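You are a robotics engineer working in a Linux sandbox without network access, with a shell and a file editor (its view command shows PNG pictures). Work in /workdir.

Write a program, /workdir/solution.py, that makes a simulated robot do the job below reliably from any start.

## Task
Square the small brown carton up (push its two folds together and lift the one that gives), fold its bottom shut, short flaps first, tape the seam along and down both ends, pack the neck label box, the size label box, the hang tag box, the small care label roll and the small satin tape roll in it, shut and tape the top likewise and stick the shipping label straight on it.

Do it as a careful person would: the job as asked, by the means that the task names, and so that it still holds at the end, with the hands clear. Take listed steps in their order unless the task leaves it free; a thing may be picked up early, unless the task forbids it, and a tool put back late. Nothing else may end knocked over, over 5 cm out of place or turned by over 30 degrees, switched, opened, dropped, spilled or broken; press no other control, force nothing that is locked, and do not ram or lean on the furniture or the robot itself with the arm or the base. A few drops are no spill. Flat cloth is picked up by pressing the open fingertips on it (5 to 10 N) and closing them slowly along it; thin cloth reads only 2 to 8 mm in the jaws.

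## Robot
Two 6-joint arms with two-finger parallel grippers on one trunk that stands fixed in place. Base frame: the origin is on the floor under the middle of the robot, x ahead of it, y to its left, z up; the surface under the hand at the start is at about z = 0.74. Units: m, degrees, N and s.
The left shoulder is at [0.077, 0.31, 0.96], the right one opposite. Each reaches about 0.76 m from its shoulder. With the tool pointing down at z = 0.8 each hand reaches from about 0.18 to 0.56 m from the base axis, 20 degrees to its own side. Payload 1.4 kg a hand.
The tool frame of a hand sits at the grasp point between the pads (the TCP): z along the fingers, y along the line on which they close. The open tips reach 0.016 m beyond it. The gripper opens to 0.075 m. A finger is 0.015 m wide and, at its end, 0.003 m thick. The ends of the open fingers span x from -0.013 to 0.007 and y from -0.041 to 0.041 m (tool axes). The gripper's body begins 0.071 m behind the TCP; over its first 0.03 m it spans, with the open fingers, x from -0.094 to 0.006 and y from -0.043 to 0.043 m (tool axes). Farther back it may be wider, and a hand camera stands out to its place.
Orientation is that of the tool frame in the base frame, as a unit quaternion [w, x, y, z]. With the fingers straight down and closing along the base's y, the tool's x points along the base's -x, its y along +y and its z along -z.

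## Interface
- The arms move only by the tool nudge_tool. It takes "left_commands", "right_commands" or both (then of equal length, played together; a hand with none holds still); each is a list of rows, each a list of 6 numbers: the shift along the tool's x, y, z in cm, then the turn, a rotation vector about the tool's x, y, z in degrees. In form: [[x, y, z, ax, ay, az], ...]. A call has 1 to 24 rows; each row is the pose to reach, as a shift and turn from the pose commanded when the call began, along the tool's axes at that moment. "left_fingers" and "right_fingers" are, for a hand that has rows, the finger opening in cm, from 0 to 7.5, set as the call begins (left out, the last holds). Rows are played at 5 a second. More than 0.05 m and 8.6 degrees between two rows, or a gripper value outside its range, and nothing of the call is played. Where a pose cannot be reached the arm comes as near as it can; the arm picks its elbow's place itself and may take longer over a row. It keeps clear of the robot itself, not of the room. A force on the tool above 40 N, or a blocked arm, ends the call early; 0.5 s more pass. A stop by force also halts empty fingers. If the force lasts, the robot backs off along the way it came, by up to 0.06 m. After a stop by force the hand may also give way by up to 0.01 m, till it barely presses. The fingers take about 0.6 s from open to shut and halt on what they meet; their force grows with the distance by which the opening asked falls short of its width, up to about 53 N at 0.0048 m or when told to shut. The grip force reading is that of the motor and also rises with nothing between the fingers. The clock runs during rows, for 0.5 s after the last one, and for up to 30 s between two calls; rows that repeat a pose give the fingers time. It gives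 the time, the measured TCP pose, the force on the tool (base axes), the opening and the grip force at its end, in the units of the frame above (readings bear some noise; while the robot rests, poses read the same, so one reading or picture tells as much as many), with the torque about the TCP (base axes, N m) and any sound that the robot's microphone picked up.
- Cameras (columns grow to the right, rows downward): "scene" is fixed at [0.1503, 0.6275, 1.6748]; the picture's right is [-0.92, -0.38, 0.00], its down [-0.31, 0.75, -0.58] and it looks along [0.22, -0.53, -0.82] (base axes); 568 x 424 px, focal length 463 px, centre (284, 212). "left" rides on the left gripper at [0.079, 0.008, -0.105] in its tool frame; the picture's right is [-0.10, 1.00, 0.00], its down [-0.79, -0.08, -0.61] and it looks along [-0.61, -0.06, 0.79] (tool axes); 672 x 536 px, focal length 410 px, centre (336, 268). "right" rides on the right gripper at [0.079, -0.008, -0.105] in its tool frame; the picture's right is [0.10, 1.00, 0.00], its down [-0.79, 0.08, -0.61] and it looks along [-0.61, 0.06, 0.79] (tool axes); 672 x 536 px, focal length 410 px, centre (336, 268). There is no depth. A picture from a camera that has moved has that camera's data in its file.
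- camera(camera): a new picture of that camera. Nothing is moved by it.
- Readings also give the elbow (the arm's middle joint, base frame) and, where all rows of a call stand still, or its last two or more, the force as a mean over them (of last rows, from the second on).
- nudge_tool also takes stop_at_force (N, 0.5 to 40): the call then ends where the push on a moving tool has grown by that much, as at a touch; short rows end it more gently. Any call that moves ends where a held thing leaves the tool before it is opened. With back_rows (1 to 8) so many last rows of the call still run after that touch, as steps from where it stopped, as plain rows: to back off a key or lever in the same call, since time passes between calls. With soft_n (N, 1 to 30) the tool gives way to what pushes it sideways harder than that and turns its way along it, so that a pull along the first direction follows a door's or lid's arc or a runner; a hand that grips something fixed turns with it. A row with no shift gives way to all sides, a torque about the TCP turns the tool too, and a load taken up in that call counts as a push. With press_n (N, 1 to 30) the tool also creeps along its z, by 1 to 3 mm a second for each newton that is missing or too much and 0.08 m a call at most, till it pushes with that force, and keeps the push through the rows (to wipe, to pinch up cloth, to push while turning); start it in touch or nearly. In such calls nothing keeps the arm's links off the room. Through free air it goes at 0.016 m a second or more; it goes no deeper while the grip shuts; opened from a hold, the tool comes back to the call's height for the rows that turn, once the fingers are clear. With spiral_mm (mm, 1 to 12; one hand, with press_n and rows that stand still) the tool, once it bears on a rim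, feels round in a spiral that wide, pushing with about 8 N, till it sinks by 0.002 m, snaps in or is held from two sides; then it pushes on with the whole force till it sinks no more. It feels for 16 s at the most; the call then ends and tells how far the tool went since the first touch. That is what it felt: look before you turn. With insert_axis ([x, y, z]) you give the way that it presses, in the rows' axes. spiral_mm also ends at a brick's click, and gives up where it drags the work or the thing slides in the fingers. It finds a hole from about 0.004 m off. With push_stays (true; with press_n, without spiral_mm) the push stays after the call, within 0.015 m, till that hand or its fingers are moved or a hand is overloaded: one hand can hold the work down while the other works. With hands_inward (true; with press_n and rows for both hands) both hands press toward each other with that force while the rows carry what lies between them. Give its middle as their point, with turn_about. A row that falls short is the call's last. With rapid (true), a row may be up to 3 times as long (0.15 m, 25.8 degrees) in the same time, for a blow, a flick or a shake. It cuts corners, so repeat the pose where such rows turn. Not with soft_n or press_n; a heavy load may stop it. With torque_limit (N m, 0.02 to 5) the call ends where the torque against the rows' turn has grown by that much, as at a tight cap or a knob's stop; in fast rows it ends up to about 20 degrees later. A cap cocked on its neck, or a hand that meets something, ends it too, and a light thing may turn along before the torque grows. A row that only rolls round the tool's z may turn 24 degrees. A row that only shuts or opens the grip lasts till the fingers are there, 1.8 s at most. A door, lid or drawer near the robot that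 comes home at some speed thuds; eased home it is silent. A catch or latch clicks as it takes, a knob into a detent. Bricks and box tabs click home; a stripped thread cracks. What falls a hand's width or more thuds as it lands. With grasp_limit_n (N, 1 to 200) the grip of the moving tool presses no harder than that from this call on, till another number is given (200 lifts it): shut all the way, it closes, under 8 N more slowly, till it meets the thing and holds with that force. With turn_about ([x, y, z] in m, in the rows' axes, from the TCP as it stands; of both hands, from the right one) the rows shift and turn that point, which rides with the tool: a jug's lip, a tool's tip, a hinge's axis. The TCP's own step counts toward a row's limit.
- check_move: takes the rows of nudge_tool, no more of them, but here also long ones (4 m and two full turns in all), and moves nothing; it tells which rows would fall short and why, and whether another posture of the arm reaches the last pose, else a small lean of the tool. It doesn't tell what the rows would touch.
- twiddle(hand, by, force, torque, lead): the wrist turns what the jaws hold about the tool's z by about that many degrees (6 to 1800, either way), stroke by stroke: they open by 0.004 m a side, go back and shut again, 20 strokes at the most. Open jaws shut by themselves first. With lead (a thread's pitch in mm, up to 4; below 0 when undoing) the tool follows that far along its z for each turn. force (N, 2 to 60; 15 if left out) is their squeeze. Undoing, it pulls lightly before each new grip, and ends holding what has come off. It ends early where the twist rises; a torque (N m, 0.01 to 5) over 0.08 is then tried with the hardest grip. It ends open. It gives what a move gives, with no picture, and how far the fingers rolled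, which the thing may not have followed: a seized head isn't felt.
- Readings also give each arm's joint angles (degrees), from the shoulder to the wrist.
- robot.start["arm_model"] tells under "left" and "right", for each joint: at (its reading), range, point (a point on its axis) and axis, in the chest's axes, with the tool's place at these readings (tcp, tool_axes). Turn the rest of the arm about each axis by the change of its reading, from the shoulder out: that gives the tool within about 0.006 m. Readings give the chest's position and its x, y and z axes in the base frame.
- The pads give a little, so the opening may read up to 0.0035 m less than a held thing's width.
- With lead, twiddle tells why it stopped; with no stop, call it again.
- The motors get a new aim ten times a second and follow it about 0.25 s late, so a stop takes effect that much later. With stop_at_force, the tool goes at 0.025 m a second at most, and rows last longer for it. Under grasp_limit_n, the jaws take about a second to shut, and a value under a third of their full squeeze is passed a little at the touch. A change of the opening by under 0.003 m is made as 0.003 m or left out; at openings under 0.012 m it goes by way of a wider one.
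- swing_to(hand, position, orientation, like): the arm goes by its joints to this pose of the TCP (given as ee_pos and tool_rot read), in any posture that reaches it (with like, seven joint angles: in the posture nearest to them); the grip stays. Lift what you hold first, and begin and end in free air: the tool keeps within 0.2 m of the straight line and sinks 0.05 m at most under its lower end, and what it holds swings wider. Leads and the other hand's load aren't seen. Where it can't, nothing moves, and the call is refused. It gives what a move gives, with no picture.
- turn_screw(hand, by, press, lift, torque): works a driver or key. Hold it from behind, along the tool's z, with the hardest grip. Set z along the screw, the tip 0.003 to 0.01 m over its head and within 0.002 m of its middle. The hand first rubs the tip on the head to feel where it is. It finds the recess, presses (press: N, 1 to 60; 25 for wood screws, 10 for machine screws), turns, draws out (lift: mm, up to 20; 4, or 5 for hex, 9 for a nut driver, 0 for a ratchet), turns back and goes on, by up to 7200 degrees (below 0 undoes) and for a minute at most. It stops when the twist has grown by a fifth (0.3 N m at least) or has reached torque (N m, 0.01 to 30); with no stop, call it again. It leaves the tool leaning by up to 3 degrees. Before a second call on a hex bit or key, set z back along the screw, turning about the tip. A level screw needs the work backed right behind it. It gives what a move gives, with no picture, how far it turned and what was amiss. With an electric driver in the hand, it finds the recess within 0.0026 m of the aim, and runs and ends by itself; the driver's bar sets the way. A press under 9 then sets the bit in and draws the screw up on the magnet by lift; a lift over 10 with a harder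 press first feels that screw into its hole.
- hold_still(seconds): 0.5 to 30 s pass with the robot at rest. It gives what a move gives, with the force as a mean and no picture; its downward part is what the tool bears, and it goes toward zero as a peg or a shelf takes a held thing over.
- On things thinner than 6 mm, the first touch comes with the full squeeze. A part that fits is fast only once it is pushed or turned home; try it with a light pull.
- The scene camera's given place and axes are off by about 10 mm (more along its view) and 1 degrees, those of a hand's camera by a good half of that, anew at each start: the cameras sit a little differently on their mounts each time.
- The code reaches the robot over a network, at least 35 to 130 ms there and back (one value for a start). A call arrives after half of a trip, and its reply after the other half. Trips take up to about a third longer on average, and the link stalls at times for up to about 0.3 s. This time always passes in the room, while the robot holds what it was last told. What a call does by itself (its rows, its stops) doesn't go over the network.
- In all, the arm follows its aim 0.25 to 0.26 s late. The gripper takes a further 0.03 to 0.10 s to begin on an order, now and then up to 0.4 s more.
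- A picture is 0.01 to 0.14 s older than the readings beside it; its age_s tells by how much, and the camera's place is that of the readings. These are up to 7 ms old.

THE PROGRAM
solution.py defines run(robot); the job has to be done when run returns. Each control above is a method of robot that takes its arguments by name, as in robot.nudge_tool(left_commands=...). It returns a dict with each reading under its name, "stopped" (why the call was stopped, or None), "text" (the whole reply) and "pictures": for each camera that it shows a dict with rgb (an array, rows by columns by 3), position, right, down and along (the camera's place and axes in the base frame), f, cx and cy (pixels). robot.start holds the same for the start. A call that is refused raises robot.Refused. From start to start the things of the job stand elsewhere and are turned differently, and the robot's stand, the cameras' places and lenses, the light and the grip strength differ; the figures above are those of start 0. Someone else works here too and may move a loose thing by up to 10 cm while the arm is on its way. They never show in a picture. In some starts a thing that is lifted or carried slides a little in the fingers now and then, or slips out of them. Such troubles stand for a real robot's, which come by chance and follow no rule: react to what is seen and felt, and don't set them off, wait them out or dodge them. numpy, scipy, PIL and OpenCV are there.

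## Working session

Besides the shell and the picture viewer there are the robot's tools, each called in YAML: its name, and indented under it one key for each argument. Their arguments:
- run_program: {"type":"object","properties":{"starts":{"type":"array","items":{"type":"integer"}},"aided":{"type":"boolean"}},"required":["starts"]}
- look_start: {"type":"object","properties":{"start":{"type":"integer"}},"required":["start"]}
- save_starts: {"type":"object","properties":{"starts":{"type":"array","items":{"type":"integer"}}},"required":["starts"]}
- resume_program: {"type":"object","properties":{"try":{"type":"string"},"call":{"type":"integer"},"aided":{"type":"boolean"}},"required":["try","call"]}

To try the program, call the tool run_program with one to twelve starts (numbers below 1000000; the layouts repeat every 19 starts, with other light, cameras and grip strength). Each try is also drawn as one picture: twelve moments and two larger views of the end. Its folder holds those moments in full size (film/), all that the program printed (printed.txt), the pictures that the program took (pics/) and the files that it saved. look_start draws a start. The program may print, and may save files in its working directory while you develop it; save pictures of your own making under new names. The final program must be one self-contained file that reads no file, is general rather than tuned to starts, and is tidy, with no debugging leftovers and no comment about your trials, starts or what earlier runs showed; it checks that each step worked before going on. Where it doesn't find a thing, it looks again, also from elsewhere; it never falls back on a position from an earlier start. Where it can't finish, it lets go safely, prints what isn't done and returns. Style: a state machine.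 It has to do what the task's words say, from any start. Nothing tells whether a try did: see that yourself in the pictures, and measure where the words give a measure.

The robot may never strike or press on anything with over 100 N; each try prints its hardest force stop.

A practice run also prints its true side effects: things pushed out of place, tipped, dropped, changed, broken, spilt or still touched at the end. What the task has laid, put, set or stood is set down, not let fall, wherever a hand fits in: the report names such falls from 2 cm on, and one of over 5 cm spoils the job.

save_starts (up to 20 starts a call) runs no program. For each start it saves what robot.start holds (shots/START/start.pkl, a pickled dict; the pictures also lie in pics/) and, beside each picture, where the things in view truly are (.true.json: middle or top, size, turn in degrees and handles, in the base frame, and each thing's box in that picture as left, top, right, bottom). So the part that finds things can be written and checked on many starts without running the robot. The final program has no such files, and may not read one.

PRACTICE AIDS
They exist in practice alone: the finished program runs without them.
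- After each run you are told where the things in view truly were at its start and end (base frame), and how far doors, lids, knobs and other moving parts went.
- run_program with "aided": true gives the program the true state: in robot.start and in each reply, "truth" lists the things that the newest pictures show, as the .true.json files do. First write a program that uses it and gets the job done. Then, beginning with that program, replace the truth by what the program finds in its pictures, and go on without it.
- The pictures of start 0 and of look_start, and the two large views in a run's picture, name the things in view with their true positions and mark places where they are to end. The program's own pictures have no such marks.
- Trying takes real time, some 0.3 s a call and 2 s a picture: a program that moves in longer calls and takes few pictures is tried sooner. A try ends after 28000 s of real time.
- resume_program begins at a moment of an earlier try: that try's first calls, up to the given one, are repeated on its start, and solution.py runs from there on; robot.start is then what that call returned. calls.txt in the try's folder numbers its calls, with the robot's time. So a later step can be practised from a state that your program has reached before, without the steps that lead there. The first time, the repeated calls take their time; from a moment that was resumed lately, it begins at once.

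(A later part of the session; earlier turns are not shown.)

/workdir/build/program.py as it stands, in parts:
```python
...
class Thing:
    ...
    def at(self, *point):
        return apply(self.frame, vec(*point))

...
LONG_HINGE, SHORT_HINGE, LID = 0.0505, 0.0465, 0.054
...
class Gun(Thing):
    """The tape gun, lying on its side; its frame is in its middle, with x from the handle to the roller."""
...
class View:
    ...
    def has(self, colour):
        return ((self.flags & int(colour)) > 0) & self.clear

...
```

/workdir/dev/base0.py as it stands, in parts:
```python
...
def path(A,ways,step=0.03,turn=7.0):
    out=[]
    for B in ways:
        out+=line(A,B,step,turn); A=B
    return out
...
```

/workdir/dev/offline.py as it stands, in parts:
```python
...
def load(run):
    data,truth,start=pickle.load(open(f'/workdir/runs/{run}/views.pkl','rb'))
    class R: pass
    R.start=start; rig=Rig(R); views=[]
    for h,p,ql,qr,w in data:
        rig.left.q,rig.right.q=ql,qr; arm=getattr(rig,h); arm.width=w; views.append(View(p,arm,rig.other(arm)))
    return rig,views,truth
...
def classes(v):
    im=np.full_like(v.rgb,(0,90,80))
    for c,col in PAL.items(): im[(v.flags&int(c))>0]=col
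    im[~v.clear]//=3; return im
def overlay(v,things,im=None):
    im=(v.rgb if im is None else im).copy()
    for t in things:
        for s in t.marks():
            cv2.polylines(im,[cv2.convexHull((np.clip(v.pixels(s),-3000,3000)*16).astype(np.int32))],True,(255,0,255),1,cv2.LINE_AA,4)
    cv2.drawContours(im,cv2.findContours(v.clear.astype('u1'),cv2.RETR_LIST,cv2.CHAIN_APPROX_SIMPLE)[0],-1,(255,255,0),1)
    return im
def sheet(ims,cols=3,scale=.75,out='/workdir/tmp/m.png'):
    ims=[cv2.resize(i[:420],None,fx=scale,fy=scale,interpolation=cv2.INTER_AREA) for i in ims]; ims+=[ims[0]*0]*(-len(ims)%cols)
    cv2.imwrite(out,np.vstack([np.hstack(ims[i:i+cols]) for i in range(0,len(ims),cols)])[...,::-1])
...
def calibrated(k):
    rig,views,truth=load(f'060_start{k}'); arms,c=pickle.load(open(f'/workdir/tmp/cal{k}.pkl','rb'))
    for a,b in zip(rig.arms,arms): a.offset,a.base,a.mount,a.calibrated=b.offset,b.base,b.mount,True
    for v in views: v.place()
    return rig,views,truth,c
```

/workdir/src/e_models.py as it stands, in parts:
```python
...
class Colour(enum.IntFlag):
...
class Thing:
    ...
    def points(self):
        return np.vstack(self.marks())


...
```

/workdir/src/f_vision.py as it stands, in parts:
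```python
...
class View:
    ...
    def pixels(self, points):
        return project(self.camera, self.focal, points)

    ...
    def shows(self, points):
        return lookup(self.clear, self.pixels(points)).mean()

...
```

```bash
cd /workdir; tail -4 runs/051_start7/printed.txt | cut -c1-250; tail -3 runs/057_start7/printed.txt | cut -c1-250;  ls runs/057_start7/st | tail -3; grep -n "def give" -A8 dev/ctl.py | cut -c1-220; python - <<'E'
import pickle,glob,sys
sys.path.insert(0,'/workdir/dev')
import ctl
for run in ('057_start7','046_start7'):
    f=sorted(glob.glob(f'/workdir/runs/{run}/st/*'))[-1]
    d=pickle.load(open(f,'rb'))
    tr=d['truth'] if isinstance(d,dict) else None
    if tr is None: print(type(d),[type(x) for x in d]); continue
    for k,t in tr.items():
        if k.startswith('c'): print(run,k,{a:t[a] for a in t if a in('centre','pivot','now','foot_top_z','size')})
E
```

```text
    [(array([ -1.3, -11.1,   0.9]), array([ 1., -2., -4.])), (array([0.6, 8.8, 0.1]), array([-7.,  5., -6.]))]
#181 (np.float64(0.814), 165) t=326.6 [0.472, 0.005, 0.792] -95.0 90 bb=90.1 bt=0.7 bw=92.1 fb=90.2 ft=0.7 lb=89.9 lt=-1.1 lw=87.9
    [(array([-4.3, -8.5, -4.1]), array([ 3., -3.,  6.])), (array([-0.5,  8.9, -5.7]), array([-1.,  5.,  8.]))]
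#183 free t=327.8 [0.472, 0.005, 0.792] -95.0 90 bb=90.1 bt=0.7 bw=92.1 fb=90.2 lb=89.9 lt=-1.1 lw=87.9 rb=89.9 rw=87.9
#295 (0.17, 0.05, 20, 0, 0) t=566.2 [0.464, 0.033, 0.792] -48.0 90 bb=90.0 bt=90.1 fb=90.0 ft=90.2 lb=89.7 lt=89.9 lw=87.9 rt=89.9
    roller [  3. 169.  49.] th 20 F [-0.9 -0.   2.6] true-model [-5.  3.  1.]
{'name': 'shipping label', 'centre': [0.667, -0.318, 0.815], 'size': [0.064, 0.1, 0.0], 'yaw': -88.0, 'tilt': 0, 'foot_top_z': [0.814, 0.816]}
pic278.pkl
pic299.pkl
pic307.pkl
22:    def give(s,q,push):
23-        w=push.copy()
24-        if s.load is not None:
25-            m,c=s.load; f=V(0,0,9.81*m); w+=np.r_[f,np.cross(fk(s.h,q+s.off)[:3,:3]@c,f)]
26-        return deg(jac(s.h,q+s.off).T@w/KP)
27-    def band(s,q):
28-        G=np.abs(grav(s.h,q)); return V(.48,.38+.11*G[1],1.02,.72+.26*G[3],.92,.76)
29-class Bot:
30-    def __init__(s,robot,cal,state=None):
<class 'tuple'> [<class 'str'>, <class 'numpy.ndarray'>, <class 'float'>, <class 'dict'>, <class 'dict'>]
<class 'tuple'> [<class 'str'>, <class 'numpy.ndarray'>, <class 'float'>, <class 'dict'>, <class 'dict'>]
```

```bash
cd /workdir; python - <<'E'
import pickle,glob,sys
sys.path.insert(0,'/workdir/dev')
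import ctl
for run in ('057_start7','046_start7'):
    f=sorted(glob.glob(f'/workdir/runs/{run}/st/pic*'))[-1]
    d=pickle.load(open(f,'rb')); print(f,list(d[3])[:8],list(d[4])[:30])
    tr=d[4] if any('flap' in k for k in d[4]) else d[3]
    for k,t in tr.items():
        if k.startswith('c') or 'carton' in k: print(run,k,{a:t[a] for a in t if a in('centre','pivot','now','foot_top_z','size')})
E
sed -n 30,62p dev/ctl.py | cut -c1-200; sed -n 89,150p dev/ctl.py | cut -c1-200
```

```text
/workdir/runs/057_start7/st/pic307.pkl ['left', 'right'] ['c', 'shipping label', 'label feeder', 'c left top flap', 'c left wall', 'red tape gun', 'c front top flap', 'c back top flap', 'c back wall', 'leaflet']
057_start7 c {'centre': [0.464, 0.033, 0.792], 'size': [0.22, 0.101, 0.004], 'foot_top_z': [0.742, 0.843]}
057_start7 c left top flap {'centre': [0.36, 0.035, 0.839], 'pivot': [0.334, 0.062, 0.839], 'now': 89.8}
057_start7 c left wall {'centre': [0.334, 0.062, 0.792], 'pivot': [0.281, 0.008, 0.792], 'now': 87.9}
057_start7 c front top flap {'centre': [0.436, 0.007, 0.843], 'pivot': [0.464, 0.033, 0.843], 'now': 90.2}
057_start7 c back top flap {'centre': [0.382, -0.049, 0.843], 'pivot': [0.354, -0.074, 0.843], 'now': 90.1}
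057_start7 c back wall {'centre': [0.354, -0.074, 0.792], 'pivot': [0.43, -0.154, 0.792], 'now': 92.1}
/workdir/runs/046_start7/st/pic161.pkl ['left', 'right'] ['c', 'neck label box', 'c inside', 'size label box', 'hang tag box', 'small care label roll', 'small satin tape roll', 'shipping label', 'red tape gun', 'c left bottom flap', 'c left wall', 'c back bottom flap', 'c front bottom flap', 'c left top flap', 'c back wall', 'c back top flap']
046_start7 c {'centre': [0.358, -0.076, 0.866], 'size': [0.22, 0.101, 0.004], 'foot_top_z': [0.816, 0.917]}
046_start7 c inside {'size': [0.208, 0.138]}
046_start7 c left bottom flap {'centre': [0.36, 0.028, 0.913], 'pivot': [0.333, 0.056, 0.913], 'now': 89.9}
046_start7 c left wall {'centre': [0.333, 0.056, 0.866], 'pivot': [0.389, 0.106, 0.866], 'now': 87.9}
046_start7 c back bottom flap {'centre': [0.442, 0.003, 0.917], 'pivot': [0.469, 0.031, 0.917], 'now': 90.2}
046_start7 c front bottom flap {'centre': [0.384, -0.048, 0.917], 'pivot': [0.358, -0.076, 0.917], 'now': 90.2}
046_start7 c left top flap {'centre': [0.333, 0.056, 0.782], 'pivot': [0.333, 0.056, 0.82], 'now': -1.1}
046_start7 c back wall {'centre': [0.469, 0.031, 0.866], 'pivot': [0.546, -0.048, 0.866], 'now': 92.1}
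046_start7 c back top flap {'centre': [0.468, 0.03, 0.778], 'pivot': [0.469, 0.031, 0.816], 'now': 1.7}
    def __init__(s,robot,cal,state=None):
        s.robot=robot; s.arm={h:Arm(h,cal[h]) for h in SIDES}; s.truth={}; s.hist=[]
        s.take(robot.start); s.calls=0
        for h,a in s.arm.items():
            a.cmd=s.read[h].copy(); a.aim=s.q[h].copy()
        if state:
            s.calls=state['calls']
            for h,a in s.arm.items(): a.cmd,a.aim,a.dir,a.trim,a.push,a.load=state[h]
            s.q,s.T,s.F,s.M,s.w,s.t=state['meas']
    def mark(s):
        s.calls+=1
        st={h:(a.cmd.copy(),a.aim.copy(),a.dir.copy(),a.trim.copy(),a.push.copy(),a.load) for h,a in s.arm.items()}
        st['calls']=s.calls; st['meas']=(s.q,s.T,s.F,s.M,s.w,s.t); st['truth']=s.truth
        os.makedirs('st',exist_ok=True); pickle.dump(st,open(f'st/{s.calls}.pkl','wb'))
    def goal(s,h): return s.arm[h].fk(s.arm[h].aim)
    def take(s,r):
        if 'truth' in r: s.truth={**s.truth,**{t['name'].replace('small brown carton','c'):t for t in r['truth']}}; s.seen=[t['name'].replace('small brown carton','c') for t in r['truth']]
        if 'left_ee_pos' not in r:
            if not hasattr(s,'q'): s.read={h:np.eye(4) for h in SIDES}; s.q={h:np.zeros(6) for h in SIDES}
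            return
        s.r=r; s.t=r['time_s']
        s.read={h:pose(q2R(r[h+'_tool_rot']),r[h+'_ee_pos']) for h in SIDES}
        s.q={h:np.delete(np.array(r[h+'_joint angles']),2) for h in SIDES}
        s.T={h:s.arm[h].fk(s.q[h]) for h in SIDES}
        s.F={h:np.array(r.get(h+'_mean force',r[h+'_wrist_force'])) for h in SIDES}
        s.M={h:np.array(r[h+'_moment']) for h in SIDES}
        s.w={h:r[h+'_grip_width'] for h in SIDES}
    def swing(s,h,T):
        a=s.arm[h]; q=a.ik(T); N=fk(h,q); q0=s.q[h]
        r=s.robot.swing_to(hand=h,position=[float(v) for v in N[:3,3]],orientation=R2q(N[:3,:3]))
        s.take(r); a.cmd=N; a.aim=s.q[h].copy(); a.dir=np.clip((q-s.q[h])/a.band(q),-1,1); a.trim[:]=0; a.push[:]=0
        if r['stopped']: print('swing stopped',r['stopped'])
        s.mark(); return r
        for i in range(0,len(rows),24):
            part=rows[i:i+24]; args={}
            for h in Q:
                I=inv(s.arm[h].cmd)
                args[h+'_commands']=[[float(v) for v in np.r_[(I@r[h][0])[:3,3]*100,deg(rotvec((I@r[h][0])[:3,:3]))]] for r in part]
            if i==0:
                if lf is not None: args['left_fingers']=lf*100
                if rf is not None: args['right_fingers']=rf*100
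            r=s.robot.nudge_tool(**args,**kw); s.take(r)
            for h in Q: s.arm[h].cmd,s.arm[h].aim,s.arm[h].dir=part[-1][h]
            extra=[l for l in r['text'].split('\n') if l and not l.startswith(('left_','right_','chest','time_s')) and 'joints allow' not in l and 'stops so far' not in l]
            if extra: print(f'  >{s.calls+1}',extra)
            if r['stopped'] or any('reach' in e for e in extra):
                s.mark()
                for h in Q: s.swing(h,s.T[h])
                r['stopped']=r['stopped'] or 'short'
                return r
            s.mark()
        return r
    def go(s,left=None,right=None,step=0.03,turn=6.5,**kw):
        a={}
        W={h:[s.goal(h)]+(T if isinstance(T,list) else [T]) for h,T in (('left',left),('right',right)) if T is not None}
        m=max(len(w) for w in W.values())
        for h in W: W[h]+=[W[h][-1]]*(m-len(W[h])); a[h]=[]
        for k in range(1,m):
            n=max(len(line(W[h][k-1],W[h][k],step,turn)) for h in W)
            for h in W: a[h]+=line(W[h][k-1],W[h][k],n=n)
        return s.play(**a,**kw)
    def jgo(s,left=None,right=None,lf=None,rf=None,speed=1.0,**kw):
        G={h:s.arm[h].ik(T) for h,T in (('left',left),('right',right)) if T is not None}
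        n=2
        for h,q in G.items():
            if q is None or s.arm[h].margin(s.arm[h].fk(q))<0: raise RuntimeError(f'{h} unreachable {q}')
            X=[fk(h,s.arm[h].aim+(q-s.arm[h].aim)*t) for t in np.linspace(0,1,6)]
            n=max(n,math.ceil(5*max(max(gap(A,B)[0]/.04,gap(A,B)[1]/7.5) for A,B in zip(X,X[1:]))/speed)+1)
        ts=np.minimum(np.arange(1,n+1)/(n-.6),1)
        return s.joints({h:[s.arm[h].aim+(q-s.arm[h].aim)*t for t in ts] for h,q in G.items()},lf,rf,**kw)
    def settle(s,*hands):
        Q={}
        for h in hands:
            a=s.arm[h]; e=a.aim-s.q[h]; flip=(e*a.dir<0)&(abs(e)>.15); same=(e*a.dir>=0)&(abs(e)>.1)
            a.trim=a.trim+e*same; a.dir=np.where(flip,np.sign(e),a.dir); Q[h]=[a.aim]
        s.joints(Q)
    def pic(s,cam):
        r=s.robot.camera(camera=cam); s.take(r); p=r['pictures'][cam]
        T0=pose(np.column_stack([p['right'],p['down'],p['along']]),p['position'])
        if cam!='scene': T0=pert(s.arm[cam].fk(s.q[cam])@inv(fk(cam,s.q[cam]))@T0,s.arm[cam].mount)
        p['T']=T0; s.mark(); pickle.dump((cam,T0,p['f'],s.T,{k:s.truth[k] for k in getattr(s,'seen',[])}),open(f'st/pic{s.calls}.pkl','wb')); return p
    def wait(s,t=0.5):
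        r=s.robot.hold_still(seconds=t); s.take(r); s.mark(); return r
    def show(s,tag='',hands=SIDES):
        for h in hands:
            G=s.goal(h)
            print(f'#{s.calls} {tag} t={s.t} {h[0]} p={s.T[h][:3,3].round(3)} err={((s.T[h]-G)[:3,3]*1000).round(1)} dq={(s.q[h]-s.arm[h].aim).round(1)} F={s.F[h].round(1)} M={s.M[h].round(2)} w={s.w[
    def carton(s,tag='',cams=('scene',)):
        seen={} if cams else {k:s.truth[k] for k in s.seen}
        for c in cams:
            s.pic(c); seen.update({k:s.truth[k] for k in s.seen})
        c=seen.get('c')
        ab=lambda k:''.join(w[0] for w in k.split()[1:3])
        print(f'#{s.calls} {tag} t={s.t}',c and (c['centre'],c['yaw'],c['tilt']),' '.join(f"{ab(k)}={t['now']:.1f}" for k,t in sorted(seen.items()) if 'now' in t))
CAL7={'left':dict(off=[0.33,-0.23,0.56,4.54,1.49,-3.31],mount=[3.43,-7.72,-9.17,-0.5,0.07,-0.25],base=[18.73,-3.23,-2.3,0.83,-1.19,-0.21]),
```

```bash
cd /workdir; cut -c1-210 runs/013_start7/printed.txt | tail -32; cut -c1-210 runs/014_start7/printed.txt | head -8; echo; cut -c1-210 runs/019_start7/printed.txt; echo; cut -c1-210 runs/021_start7/printed.txt | head -12;  cat runs/022_start7/solution.py | cut -c1-220
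```

```text
  >31 ['stops so far: 1, the hardest at 40 N']
#31 dragged t=52.4 l p=[0.367 0.03  0.766] err=[-49.7   7.1   1.7] dq=[ 0.8 -0.9  1.2  9.2 -5.8  0.9] F=[-9.7  3.7 15. ] M=[0.16 0.31 0.05] w=0.0
#31 dragged t=52.4 r p=[ 0.359 -0.177  0.769] err=[-57.3  -3.7   2.9] dq=[ 0.  -0.3  0.2 13.2 -3.9  0.5] F=[-11.8  -2.6  19.7] M=[-0.02 -0.01  0.09] w=0.0
  >32 ['stops so far: 1, the hardest at 40 N']
  >33 ['stops so far: 1, the hardest at 40 N']
#34  t=54.5 ([0.396, 0.0, 0.742], -93.0, 0) bb=0.0 bt=0.0 bw=178.0 fb=0.1 ft=0.1 lb=0.0 lt=0.0 lw=2.0
  >35 ['stops so far: 1, the hardest at 40 N']
  >36 ['stops so far: 1, the hardest at 40 N']
  >37 ['stops so far: 1, the hardest at 40 N']
  >38 ['stops so far: 1, the hardest at 40 N']
#38 sq t=61.2 ([0.396, -0.001, 0.742], -93.0, 0) bb=0.0 bt=0.0 bw=178.0 fb=0.1 ft=0.1 lb=0.0 lt=0.0 lw=2.0
  >39 ['stops so far: 1, the hardest at 40 N']
#39 th8 t=62.6 l p=[0.404 0.104 0.762] err=[  0.9 -14.9   4. ] dq=[ 1.1 -0.2 -0.4 -1.  -2.   1.1] F=[-7.7 22.1  5. ] M=[ 0.36 -0.07 -0.05] w=0.0
#39 th8 t=62.6 r p=[ 0.382 -0.257  0.771] err=[-1.1  4.8 -3.9] dq=[ 0.6  0.8 -0.2 -0.2 -0.4  0.6] F=[ -2.4 -22.1  -4. ] M=[-0.37 -0.22  0.1 ] w=0.0
#39  t=62.6 ([0.397, -0.001, 0.742], -92.0, 0) bb=0.0 bt=0.0 bw=173.6 fb=0.1 ft=0.1 lb=0.0 lt=0.0 lw=6.4
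  >40 ['stops so far: 1, the hardest at 40 N']
#40 th14 t=64.0 l p=[0.404 0.105 0.762] err=[  0.9 -13.7   4.3] dq=[ 1.  -0.2 -0.5 -0.7 -1.9  0.9] F=[-6.2 20.5  4.9] M=[ 0.14 -0.09 -0.06] w=0.0
#40 th14 t=64.0 r p=[ 0.382 -0.256  0.786] err=[-1.2  2.8 -3. ] dq=[ 0.8  0.5  0.1 -0.3  0.7  0.7] F=[ -3.2 -15.8  -2.1] M=[-0.44 -0.26 -0.03] w=0.0
#40  t=64.0 ([0.397, -0.001, 0.742], -92.0, 0) bb=0.0 bt=0.0 bw=167.4 fb=0.1 ft=0.1 lb=0.0 lt=0.0 lw=12.6
  >41 ['stops so far: 1, the hardest at 40 N']
#41 th25 t=65.4 l p=[0.405 0.111 0.762] err=[ 1.3 -8.4  4.6] dq=[ 0.5 -0.4 -0.3 -0.3 -1.2  0.9] F=[ 8.5  2.6 -0.8] M=[0.27 0.05 0.08] w=0.0
#41 th25 t=65.4 r p=[ 0.384 -0.252  0.811] err=[ 0.4 -1.6 -3.6] dq=[ 0.2  0.3  0.4 -0.8  0.9 -0. ] F=[-0.8 -6.6 -3. ] M=[-0.22 -0.13 -0.03] w=0.0
#41  t=65.4 ([0.398, -0.001, 0.743], -92.0, 1) bb=0.0 bt=0.0 bw=158.8 fb=0.1 ft=0.1 lb=0.0 lt=0.0 lw=21.2
  >42 ['stops so far: 1, the hardest at 40 N']
#42 th50 t=67.8 l p=[0.405 0.122 0.758] err=[1.3 0.2 1.7] dq=[ 0.  -0.4  0.   0.   0.3  0. ] F=[1.4 1.7 5.1] M=[0.2  0.07 0.08] w=0.0
#42 th50 t=67.8 r p=[ 0.384 -0.233  0.858] err=[ -2.1 -20.8  -4.1] dq=[-1.   0.   0.8  0.3  4.6 -1.2] F=[-0.6 -7.2 -2.9] M=[-0.25 -0.17  0.11] w=0.0
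#42  t=67.8 ([0.398, 0.007, 0.756], -92.0, 7) bb=0.0 bt=0.0 bw=157.1 fb=0.1 ft=0.1 lb=0.0 lt=0.0 lw=22.9
  >43 ['stops so far: 1, the hardest at 40 N']
#43 th100 t=71.8 l p=[0.405 0.129 0.755] err=[1.1 0.5 3.7] dq=[-0.1 -0.7  0.2  0.1  0.1  0.5] F=[-6.4  1.7  6.6] M=[0.19 0.15 0.09] w=0.0
#43 th100 t=71.8 r p=[ 0.39  -0.1    0.886] err=[-1.5 -2.4 -5. ] dq=[0.2 0.5 0.1 0.2 1.1 0.1] F=[-8.4 -6.4 -0.6] M=[-0.21  0.02  0.04] w=0.0
#43  t=71.8 ([0.401, 0.007, 0.743], -93.0, 1) bb=0.0 bt=0.0 bw=84.2 fb=0.1 ft=0.2 lb=0.0 lt=0.0 lw=95.8
#44  t=71.8 ([0.401, 0.007, 0.743], -93.0, 1) bb=0.0 bw=84.1 fb=0.1 ft=0.2 lb=0.0 lt=0.0 lw=95.9 rb=0.1
#45  t=73.7 l p=[0.405 0.128 0.755] err=[ 1.7 -0.1  4. ] dq=[-0.2 -0.4  0.   0.  -0.6  0.4] F=[-7.   2.2  6.3] M=[ 0.15 -0.05  0.04] w=0.0
#45  t=73.7 r p=[ 0.398 -0.059  0.879] err=[-0.7  4.6 -2.9] dq=[ 0.5  0.7 -0.4 -0.2 -0.1  0.5] F=[ 0.8 -2.9  3.3] M=[-0.2   0.02  0.02] w=0.0
#45  t=73.7 ([0.405, 0.007, 0.746], -93.0, 1) bb=0.0 bw=64.8 fb=0.1 ft=0.2 lb=0.0 lt=0.0 lw=115.2 rb=0.1
#46  t=77.9 ([0.405, 0.006, 0.742], -93.0, 0) bb=0.0 bw=127.0 fb=0.1 ft=0.3 lb=0.0 lt=0.0 lw=53.0 rb=0.1
#47  t=79.3 ([0.405, 0.006, 0.742], -93.0, 0) bb=0.0 bt=0.0 bw=127.0 lb=0.0 lt=0.0 lw=53.0 rb=0.1
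#51 top125 t=88.9 r p=[0.392 0.012 0.867] err=[ -9.3  -5.6 -18.6] dq=[ 0.2  1.3  1.6  0.  -0.1  0. ] F=[-7.2 -6.4 -1. ] M=[-0.02  0.11  0.11] w=0.0
#51  t=88.9 ([0.408, 0.029, 0.742], -93.0, 0) bb=0.0 bt=0.0 bw=138.4 fb=0.1 ft=0.3 lb=0.0 lt=0.0 lw=41.6
#52  t=91.9 ([0.409, 0.03, 0.742], -93.0, 0) bb=0.0 bt=0.0 bw=138.6 fb=0.1 ft=0.3 lb=0.0 lw=41.4 rb=0.1

[13, 6, 10, 16, 35, 51, 25, 10, 16, 2] [[-0.03 -1.   -0.05]
 [-0.87  0.    0.5 ]
 [-0.5   0.05 -0.86]]
#50 before t=87.6 ([0.405, 0.006, 0.742], -93.0, 0) bb=0.0 bt=0.0 bw=127.0 fb=0.1 lb=0.0 lw=53.0 rb=0.1 rt=0.0 rw=53.0
#51 pinched t=89.4 r p=[ 0.294 -0.082  0.924] err=[3.7 4.3 5.3] dq=[-0.3  0.5  0.5 -3.6 -0.2 -0.8] F=[-0.5  0.4 -5.3] M=[ 0.3  -0.31 -0.03] w=0.0027
#51 pinched t=89.4 ([0.377, 0.038, 0.781], -95.0, 20) bb=-13.4 bt=0.0 bw=143.5 fb=0.1 lb=0.0 rb=0.1 rt=1.3 rw=36.5
#53 up t=93.2 ([0.34, 0.063, 0.867], -91.0, 82) bb=-8.0 bt=0.0 bw=136.0 fb=0.1 lb=0.0 lw=44.0 rb=0.1 rw=44.0
#53 up t=93.2 r p=[ 0.441 -0.049  1.004] err=[15.6  8.2  3.7] dq=[-0.3 -0.1  0.2 -4.5 -0.8  0.4] F=[-8.7 -3.9 -4.8] M=[ 0.36 -0.1  -0.21] w=0.0027
#54 down t=94.5 ([0.321, 0.066, 0.867], -90.0, 90) bb=-2.3 bt=-0.0 bw=137.0 fb=0.1 lb=0.0 lw=43.0 rb=0.1 rw=43.0
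#54 down t=94.5 r p=[ 0.429 -0.049  0.988] err=[ 3.1  8.2 10.8] dq=[-0.2 -1.1  0.2 -2.  -2.6  0.2] F=[10.   4.1  7.2] M=[-0.12  0.25 -0.03] w=0.0027
#58 free t=97.8 ([0.321, 0.065, 0.866], -90.0, 90) bb=-5.3 bt=0.0 bw=136.1 fb=0.1 lb=0.0 lw=43.9 rb=0.1 rt=1.3 rw=43.9

(np.float64(0.374755137120686), np.float64(0.010958666623975218), 0.0, 43.9)
#59 above t=103.5 ([0.321, 0.065, 0.866], -90.0, 90) bb=-5.3 bw=136.1 fb=0.1 lb=0.0 lw=43.9 rb=0.1 rt=1.3 rw=43.9
#61 grab t=106.5 l p=[0.369 0.128 0.976] err=[-0.5 -1.  -0.8] dq=[ 0.4  0.1 -0.   0.   0.5  0.2] F=[1.6 0.7 5.4] M=[ 0.26  0.32 -0.14] w=0.0027
#61 grab t=106.5 r p=[ 0.367 -0.091  0.973] err=[-0.2  3.2 -3.7] dq=[ 0.3  0.8 -0.3 -0.  -0.3  0.2] F=[6.2 5.7 2.9] M=[-0.03 -0.01  0.08] w=0.0027
#62 grab t=106.5 ([0.322, 0.067, 0.866], -90.0, 90) bb=-5.3 bw=135.8 fb=0.1 lb=-0.7 lw=44.2 rb=0.7 rt=1.3 rw=44.2
#63 135 t=110.8 l p=[0.447 0.114 0.977] err=[ 0.9 -1.   1. ] dq=[ 0.1  0.2 -0.4 -0.1 -0.  -1.3] F=[-7.1  7.3 -4.4] M=[ 0.03 -0.37 -0.26] w=0.0027
#63 135 t=110.8 r p=[ 0.34  -0.081  0.972] err=[ 2.8 -1.3 -4.1] dq=[-0.3  0.6  0.3 -0.6  0.4  0.4] F=[6.2 3.5 1.8] M=[-0.15  0.18 -0.2 ] w=0.0027
#63 135 t=110.8 ([0.33, 0.002, 0.866], -119.0, 90) bb=-5.3 bw=47.1 fb=0.1 lb=0.3 lw=132.9 rb=0.6 rt=1.1 rw=132.9
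#64 back t=113.2 ([0.333, 0.052, 0.866], -91.0, 90) bb=-5.4 bw=113.0 fb=0.1 lb=-0.8 lw=67.0 rb=1.0 rt=0.8 rw=67.0
#65 loose t=115.2 ([0.334, 0.052, 0.866], -91.0, 90) bb=-5.4 bw=113.8 fb=0.1 lb=-0.9 lw=66.2 rb=0.9 rt=0.8 rw=66.2
#66 later t=118.8 ([0.334, 0.052, 0.866], -91.0, 90) bb=-5.4 bw=113.8 fb=0.1 lb=-0.9 lw=66.2 rb=0.9 rt=0.8 rw=66.2
#69 155 t=125.0 l p=[0.459 0.103 0.976] err=[-16.   13.   -0.1] dq=[ 0.5 -0.8  0.4  3.9  1.3 -5. ] F=[-11.2   8.6  -0.1] M=[ 0.17 -0.75 -0.91] w=0.003
import sys; sys.path.insert(0,'/workdir/dev')
from steps import *
def run(robot):
    b=resume(robot,'021_start7',82); b.pic('scene')
    s=standing(b); print(np.round(s,3)); bx=carton_boxes(upK(*s[:3]),s[3])
    travel(b,{**things(b),**bx},**{h:short_tip(h,s,-15) for h in SIDES},lf=0,rf=0); flaps(b,'beside')
    a=-15
    for top,hold in ((60,0),(90,0),(90,6),(110,0),(128,0),(128,4)):
        shorts(b,s,a,top); flaps(b,top)
        if hold: b.wait(hold)
        if top>100: b.show(top)
        a=max(top-85,5); shorts(b,s,top,a,step=15); flaps(b,'back')
    b.wait(3); flaps(b,'later'); b.pic('left'); b.pic('right')
```

```bash
cd /workdir
cat > tmp/t5.py <<'E'
import sys; sys.path.insert(0,'/workdir/dev')
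from offline import *
ims=[]
for k in (5,8,11):
    rig,views,truth,c=calibrated(k); t=truth['red tape gun']; g=Gun(*t['centre'][:2],t['yaw']); print(k,t)
    v=max(views,key=lambda v:v.shows(g.points())*1000+v.has(Colour.RED).sum()/100); p=v.pixels(g.at(0,0,0)[None])[0].astype(int)
    x0,y0=np.clip(p[0]-170,0,332),np.clip(p[1]-150,0,236)
    ims+=[cv2.resize(i[y0:y0+300,x0:x0+340],None,fx=1.4,fy=1.4) for i in (overlay(v,[g]),classes(v))]
sheet(ims[0::2]+ims[1::2],3,1)
E
python tmp/t5.py
```

```text
5 {'name': 'red tape gun', 'centre': [0.489, -0.601, 0.769], 'size': [0.307, 0.125, 0.058], 'yaw': -10.0, 'tilt': 0, 'foot_top_z': [0.74, 0.798], 'handles': [[0.394, -0.602, 0.769]]}
8 {'name': 'red tape gun', 'centre': [0.575, -0.51, 0.769], 'size': [0.307, 0.125, 0.058], 'yaw': 8.0, 'tilt': 0, 'foot_top_z': [0.74, 0.798], 'handles': [[0.485, -0.54, 0.769]]}
11 {'name': 'red tape gun', 'centre': [0.382, -0.491, 0.769], 'size': [0.307, 0.125, 0.058], 'yaw': -11.0, 'tilt': 0, 'foot_top_z': [0.74, 0.798], 'handles': [[0.287, -0.49, 0.769]]}
```

View /workdir/tmp/m.png

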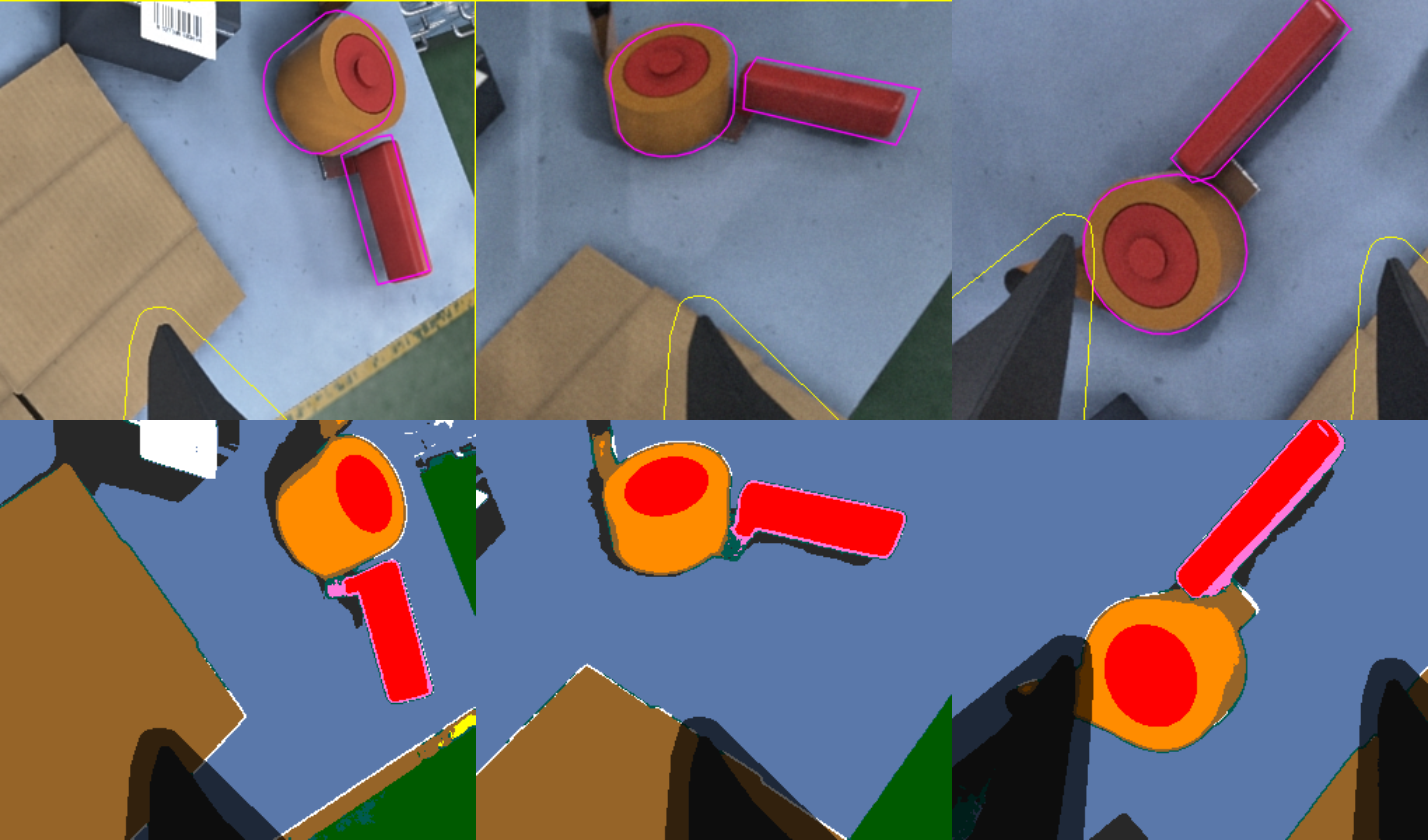

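```bash
cd /workdir; cat runs/*/printed.txt | grep "  >" | sed 's/^ *>[0-9]* //' | sed 's/[0-9][0-9.]*/N/g' | sort | uniq -c | sort -rn | cut -c1-330 | head -20; grep -h -A3 "^anchor" runs/046_start7/printed.txt runs/057_start7/printed.txt | cut -c1-220; python - <<'E'
import pickle,sys
sys.path.insert(0,'/workdir/dev')
import ctl
d=pickle.load(open('/workdir/runs/057_start7/st/pic307.pkl','rb'))
for k in ('label feeder','leaflet','shipping label'): print(d[4][k])
E
cat runs/037_start7/printed.txt | cut -c1-220 | tail -14; ls runs/037_start7/pics runs/052_start7/pics runs/057_start7/pics runs/058_start7/pics | grep png | tr '\n' ' '
```

```text
     21 ['stops so far: N, the hardest at N N']
     15 ['heard: rip']
      5 ['heard: snap']
      2 ['the right forearm leant on something, up to N N']
      2 ["right hand out of reach, approached as far as the arm can: row N (row N: the arm can't take that pose from this posture; short by N m and N degrees)"]
      1 ['the right wrist leant on something, up to N N']
      1 ['the right wrist leant on something, up to N N', 'stopped in row N (right hand): the arm was blocked (hand on something outside); the commanded pose is now the measured one']
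      1 ['the left forearm leant on something, up to N N', 'heard: snap', 'stopped in row N (right hand): the force on the tool passed its limit at N N (the readings are from after the stop); the commanded pose is now the measured one']
      1 ['stops so far: N, the hardest at N N', 'stopped in row N (left hand): the force on the tool passed its limit at N N (the readings are from after the stop); the commanded pose is now the measured one']
      1 ['heard: snap, rip, rip']
      1 ['heard: snap, rip']
      1 ['heard: rip, snap, rip']
      1 ['heard: rip, rip, rip, rip']
      1 ['heard: rip, rip, rip']
      1 ['heard: rip, rip']
      1 ["left hand out of reach, approached as far as the arm can: row N (row N: the arm would meet the robot's body; short by N m and N degrees)"]
anchor (0.08, np.float64(0.018564209321908512), np.float64(0.006365885644220032), np.float64(40.13259179449657), array([[ 0.0181,  0.9163, -0.4001],
       [ 0.6196, -0.3244, -0.7148],
       [-0.7847, -0.2349, -0.5736]]))
#291 anchor t=552.2 [0.464, 0.033, 0.792] -48.0 90 bb=90.0 bt=90.2 fb=90.0 ft=90.2 lb=89.7 lt=89.9 lw=87.9 rt=89.9
{'name': 'label feeder', 'centre': [0.7, -0.316, 0.777], 'size': [0.12, 0.118, 0.075], 'yaw': -88.0, 'tilt': 0, 'foot_top_z': [0.74, 0.815]}
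{'name': 'leaflet', 'centre': [0.785, 0.004, 0.873], 'size': [0.42, 0.193, 0.265], 'yaw': -100.0, 'tilt': 0, 'foot_top_z': [0.74, 1.005]}
{'name': 'shipping label', 'centre': [0.667, -0.318, 0.815], 'size': [0.064, 0.1, 0.0], 'yaw': -88.0, 'tilt': 0, 'foot_top_z': [0.814, 0.816]}
0.1255 0 55 41.937969726411886 [ 84.1938  15.7694 121.4115 -46.062  128.8623 -54.3968] [0.2371 0.1645 1.0492]
0.1255 -0.05 60 28.084141351751974 [ 85.7663  26.8969 124.1455 -59.9159 130.4347 -59.3849] [0.2295 0.172  0.9875]
#116 forward t=212.1 r p=[ 0.352 -0.484  0.761] err=[-3.5 -0.5 -5.1] dq=[-0.1  0.5  0.7 -0.9  0.4 -0.1] F=[-0.2  0.8  4.4] M=[ 0.08  0.15 -0.01] w=0.0219
#118 turned t=216.2 r p=[ 0.35  -0.487  0.777] err=[-4.8 -3.5 -9. ] dq=[ 0.3  1.2  0.7 -1.5  2.4  0.1] F=[-7.1  3.7 -2.2] M=[-0.55  0.07 -0.09] w=0.0219
    [(array([0.3, 2.1, 5.2]), array([-5., -3., -9.]))]
margin 34.99804235686548 [-30.9886  34.8441 113.3149  33.1731  89.7063  83.002 ]
{'name': 'red tape gun', 'centre': [0.373, -0.393, 0.769], 'size': [0.307, 0.125, 0.058], 'yaw': 66.0, 'tilt': 0, 'foot_top_z': [0.74, 0.798], 'handles': [[0.351, -0.486, 0.769]]} [ 0.3724 -0.3985  0.769 ] 66.0
#126 flipped t=231.1 r p=[ 0.373 -0.438  0.763] err=[-1.9  1.8 -1.4] dq=[-0.1  0.3  0.1  0.3 -0.4  0.3] F=[-0.5  0.6  7.5] M=[-0.29 -0.11  0.04] w=0.0219
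#128 lifted t=233.8 r p=[ 0.369 -0.445  0.823] err=[ -5.4  -4.5 -11.3] dq=[-0.   1.1  1.  -1.5  2.2  0.4] F=[-0.1  0.5 -8.5] M=[-0.25 -0.09  0.05] w=0.0219
    [(array([-0.3,  0.9,  6.7]), array([ -5.,  -4., -11.]))]
{'name': 'red tape gun', 'centre': [0.37, -0.399, 0.826], 'size': [0.307, 0.125, 0.058], 'yaw': 66.0, 'tilt': 3, 'foot_top_z': [0.788, 0.863], 'handles': [[0.348, -0.491, 0.83]]} [ 0.3674 -0.4029  0.8266]
#132 hang t=242.7 r p=[ 0.588 -0.191  1.011] err=[ -5.8   1.4 -36.8] dq=[ 0.3  1.5  2.1  2.9  0.6 -0.6] F=[ 0.3 -0.6 -0.3] M=[ 0.04  0.15 -0.08] w=0.0219
    [(array([-1.2, -0.9,  3.6]), array([ -6.,   1., -37.]))]
{'name': 'red tape gun', 'centre': [0.582, -0.198, 0.961], 'size': [0.307, 0.125, 0.058], 'yaw': 133.0, 'tilt': 90, 'foot_top_z': [0.795, 1.127], 'handles': [[0.598, -0.215, 1.053]]} [ 0.5836 -0.198   0.9702]
148_left.png 149_scene.png 162_right.png 167_right.png 172_scene.png 173_left.png 174_right.png 234_scene.png 245_left.png 255_left.png 266_left.png 276_left.png 286_left.png 287_scene.png 321_scene.png 324_scene.png 332_scene.png 339_scene.png 340_right.png 362_left.png 371_right.png 373_right.png 376_right.png 378_right.png 380_right.png 383_right.png 385_right.png 386_left.png 388_right.png 389_left.png 392_right.png 393_left.png 395_left.png 399_right.png 402_right.png 406_left.png 407_scene.png 
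```

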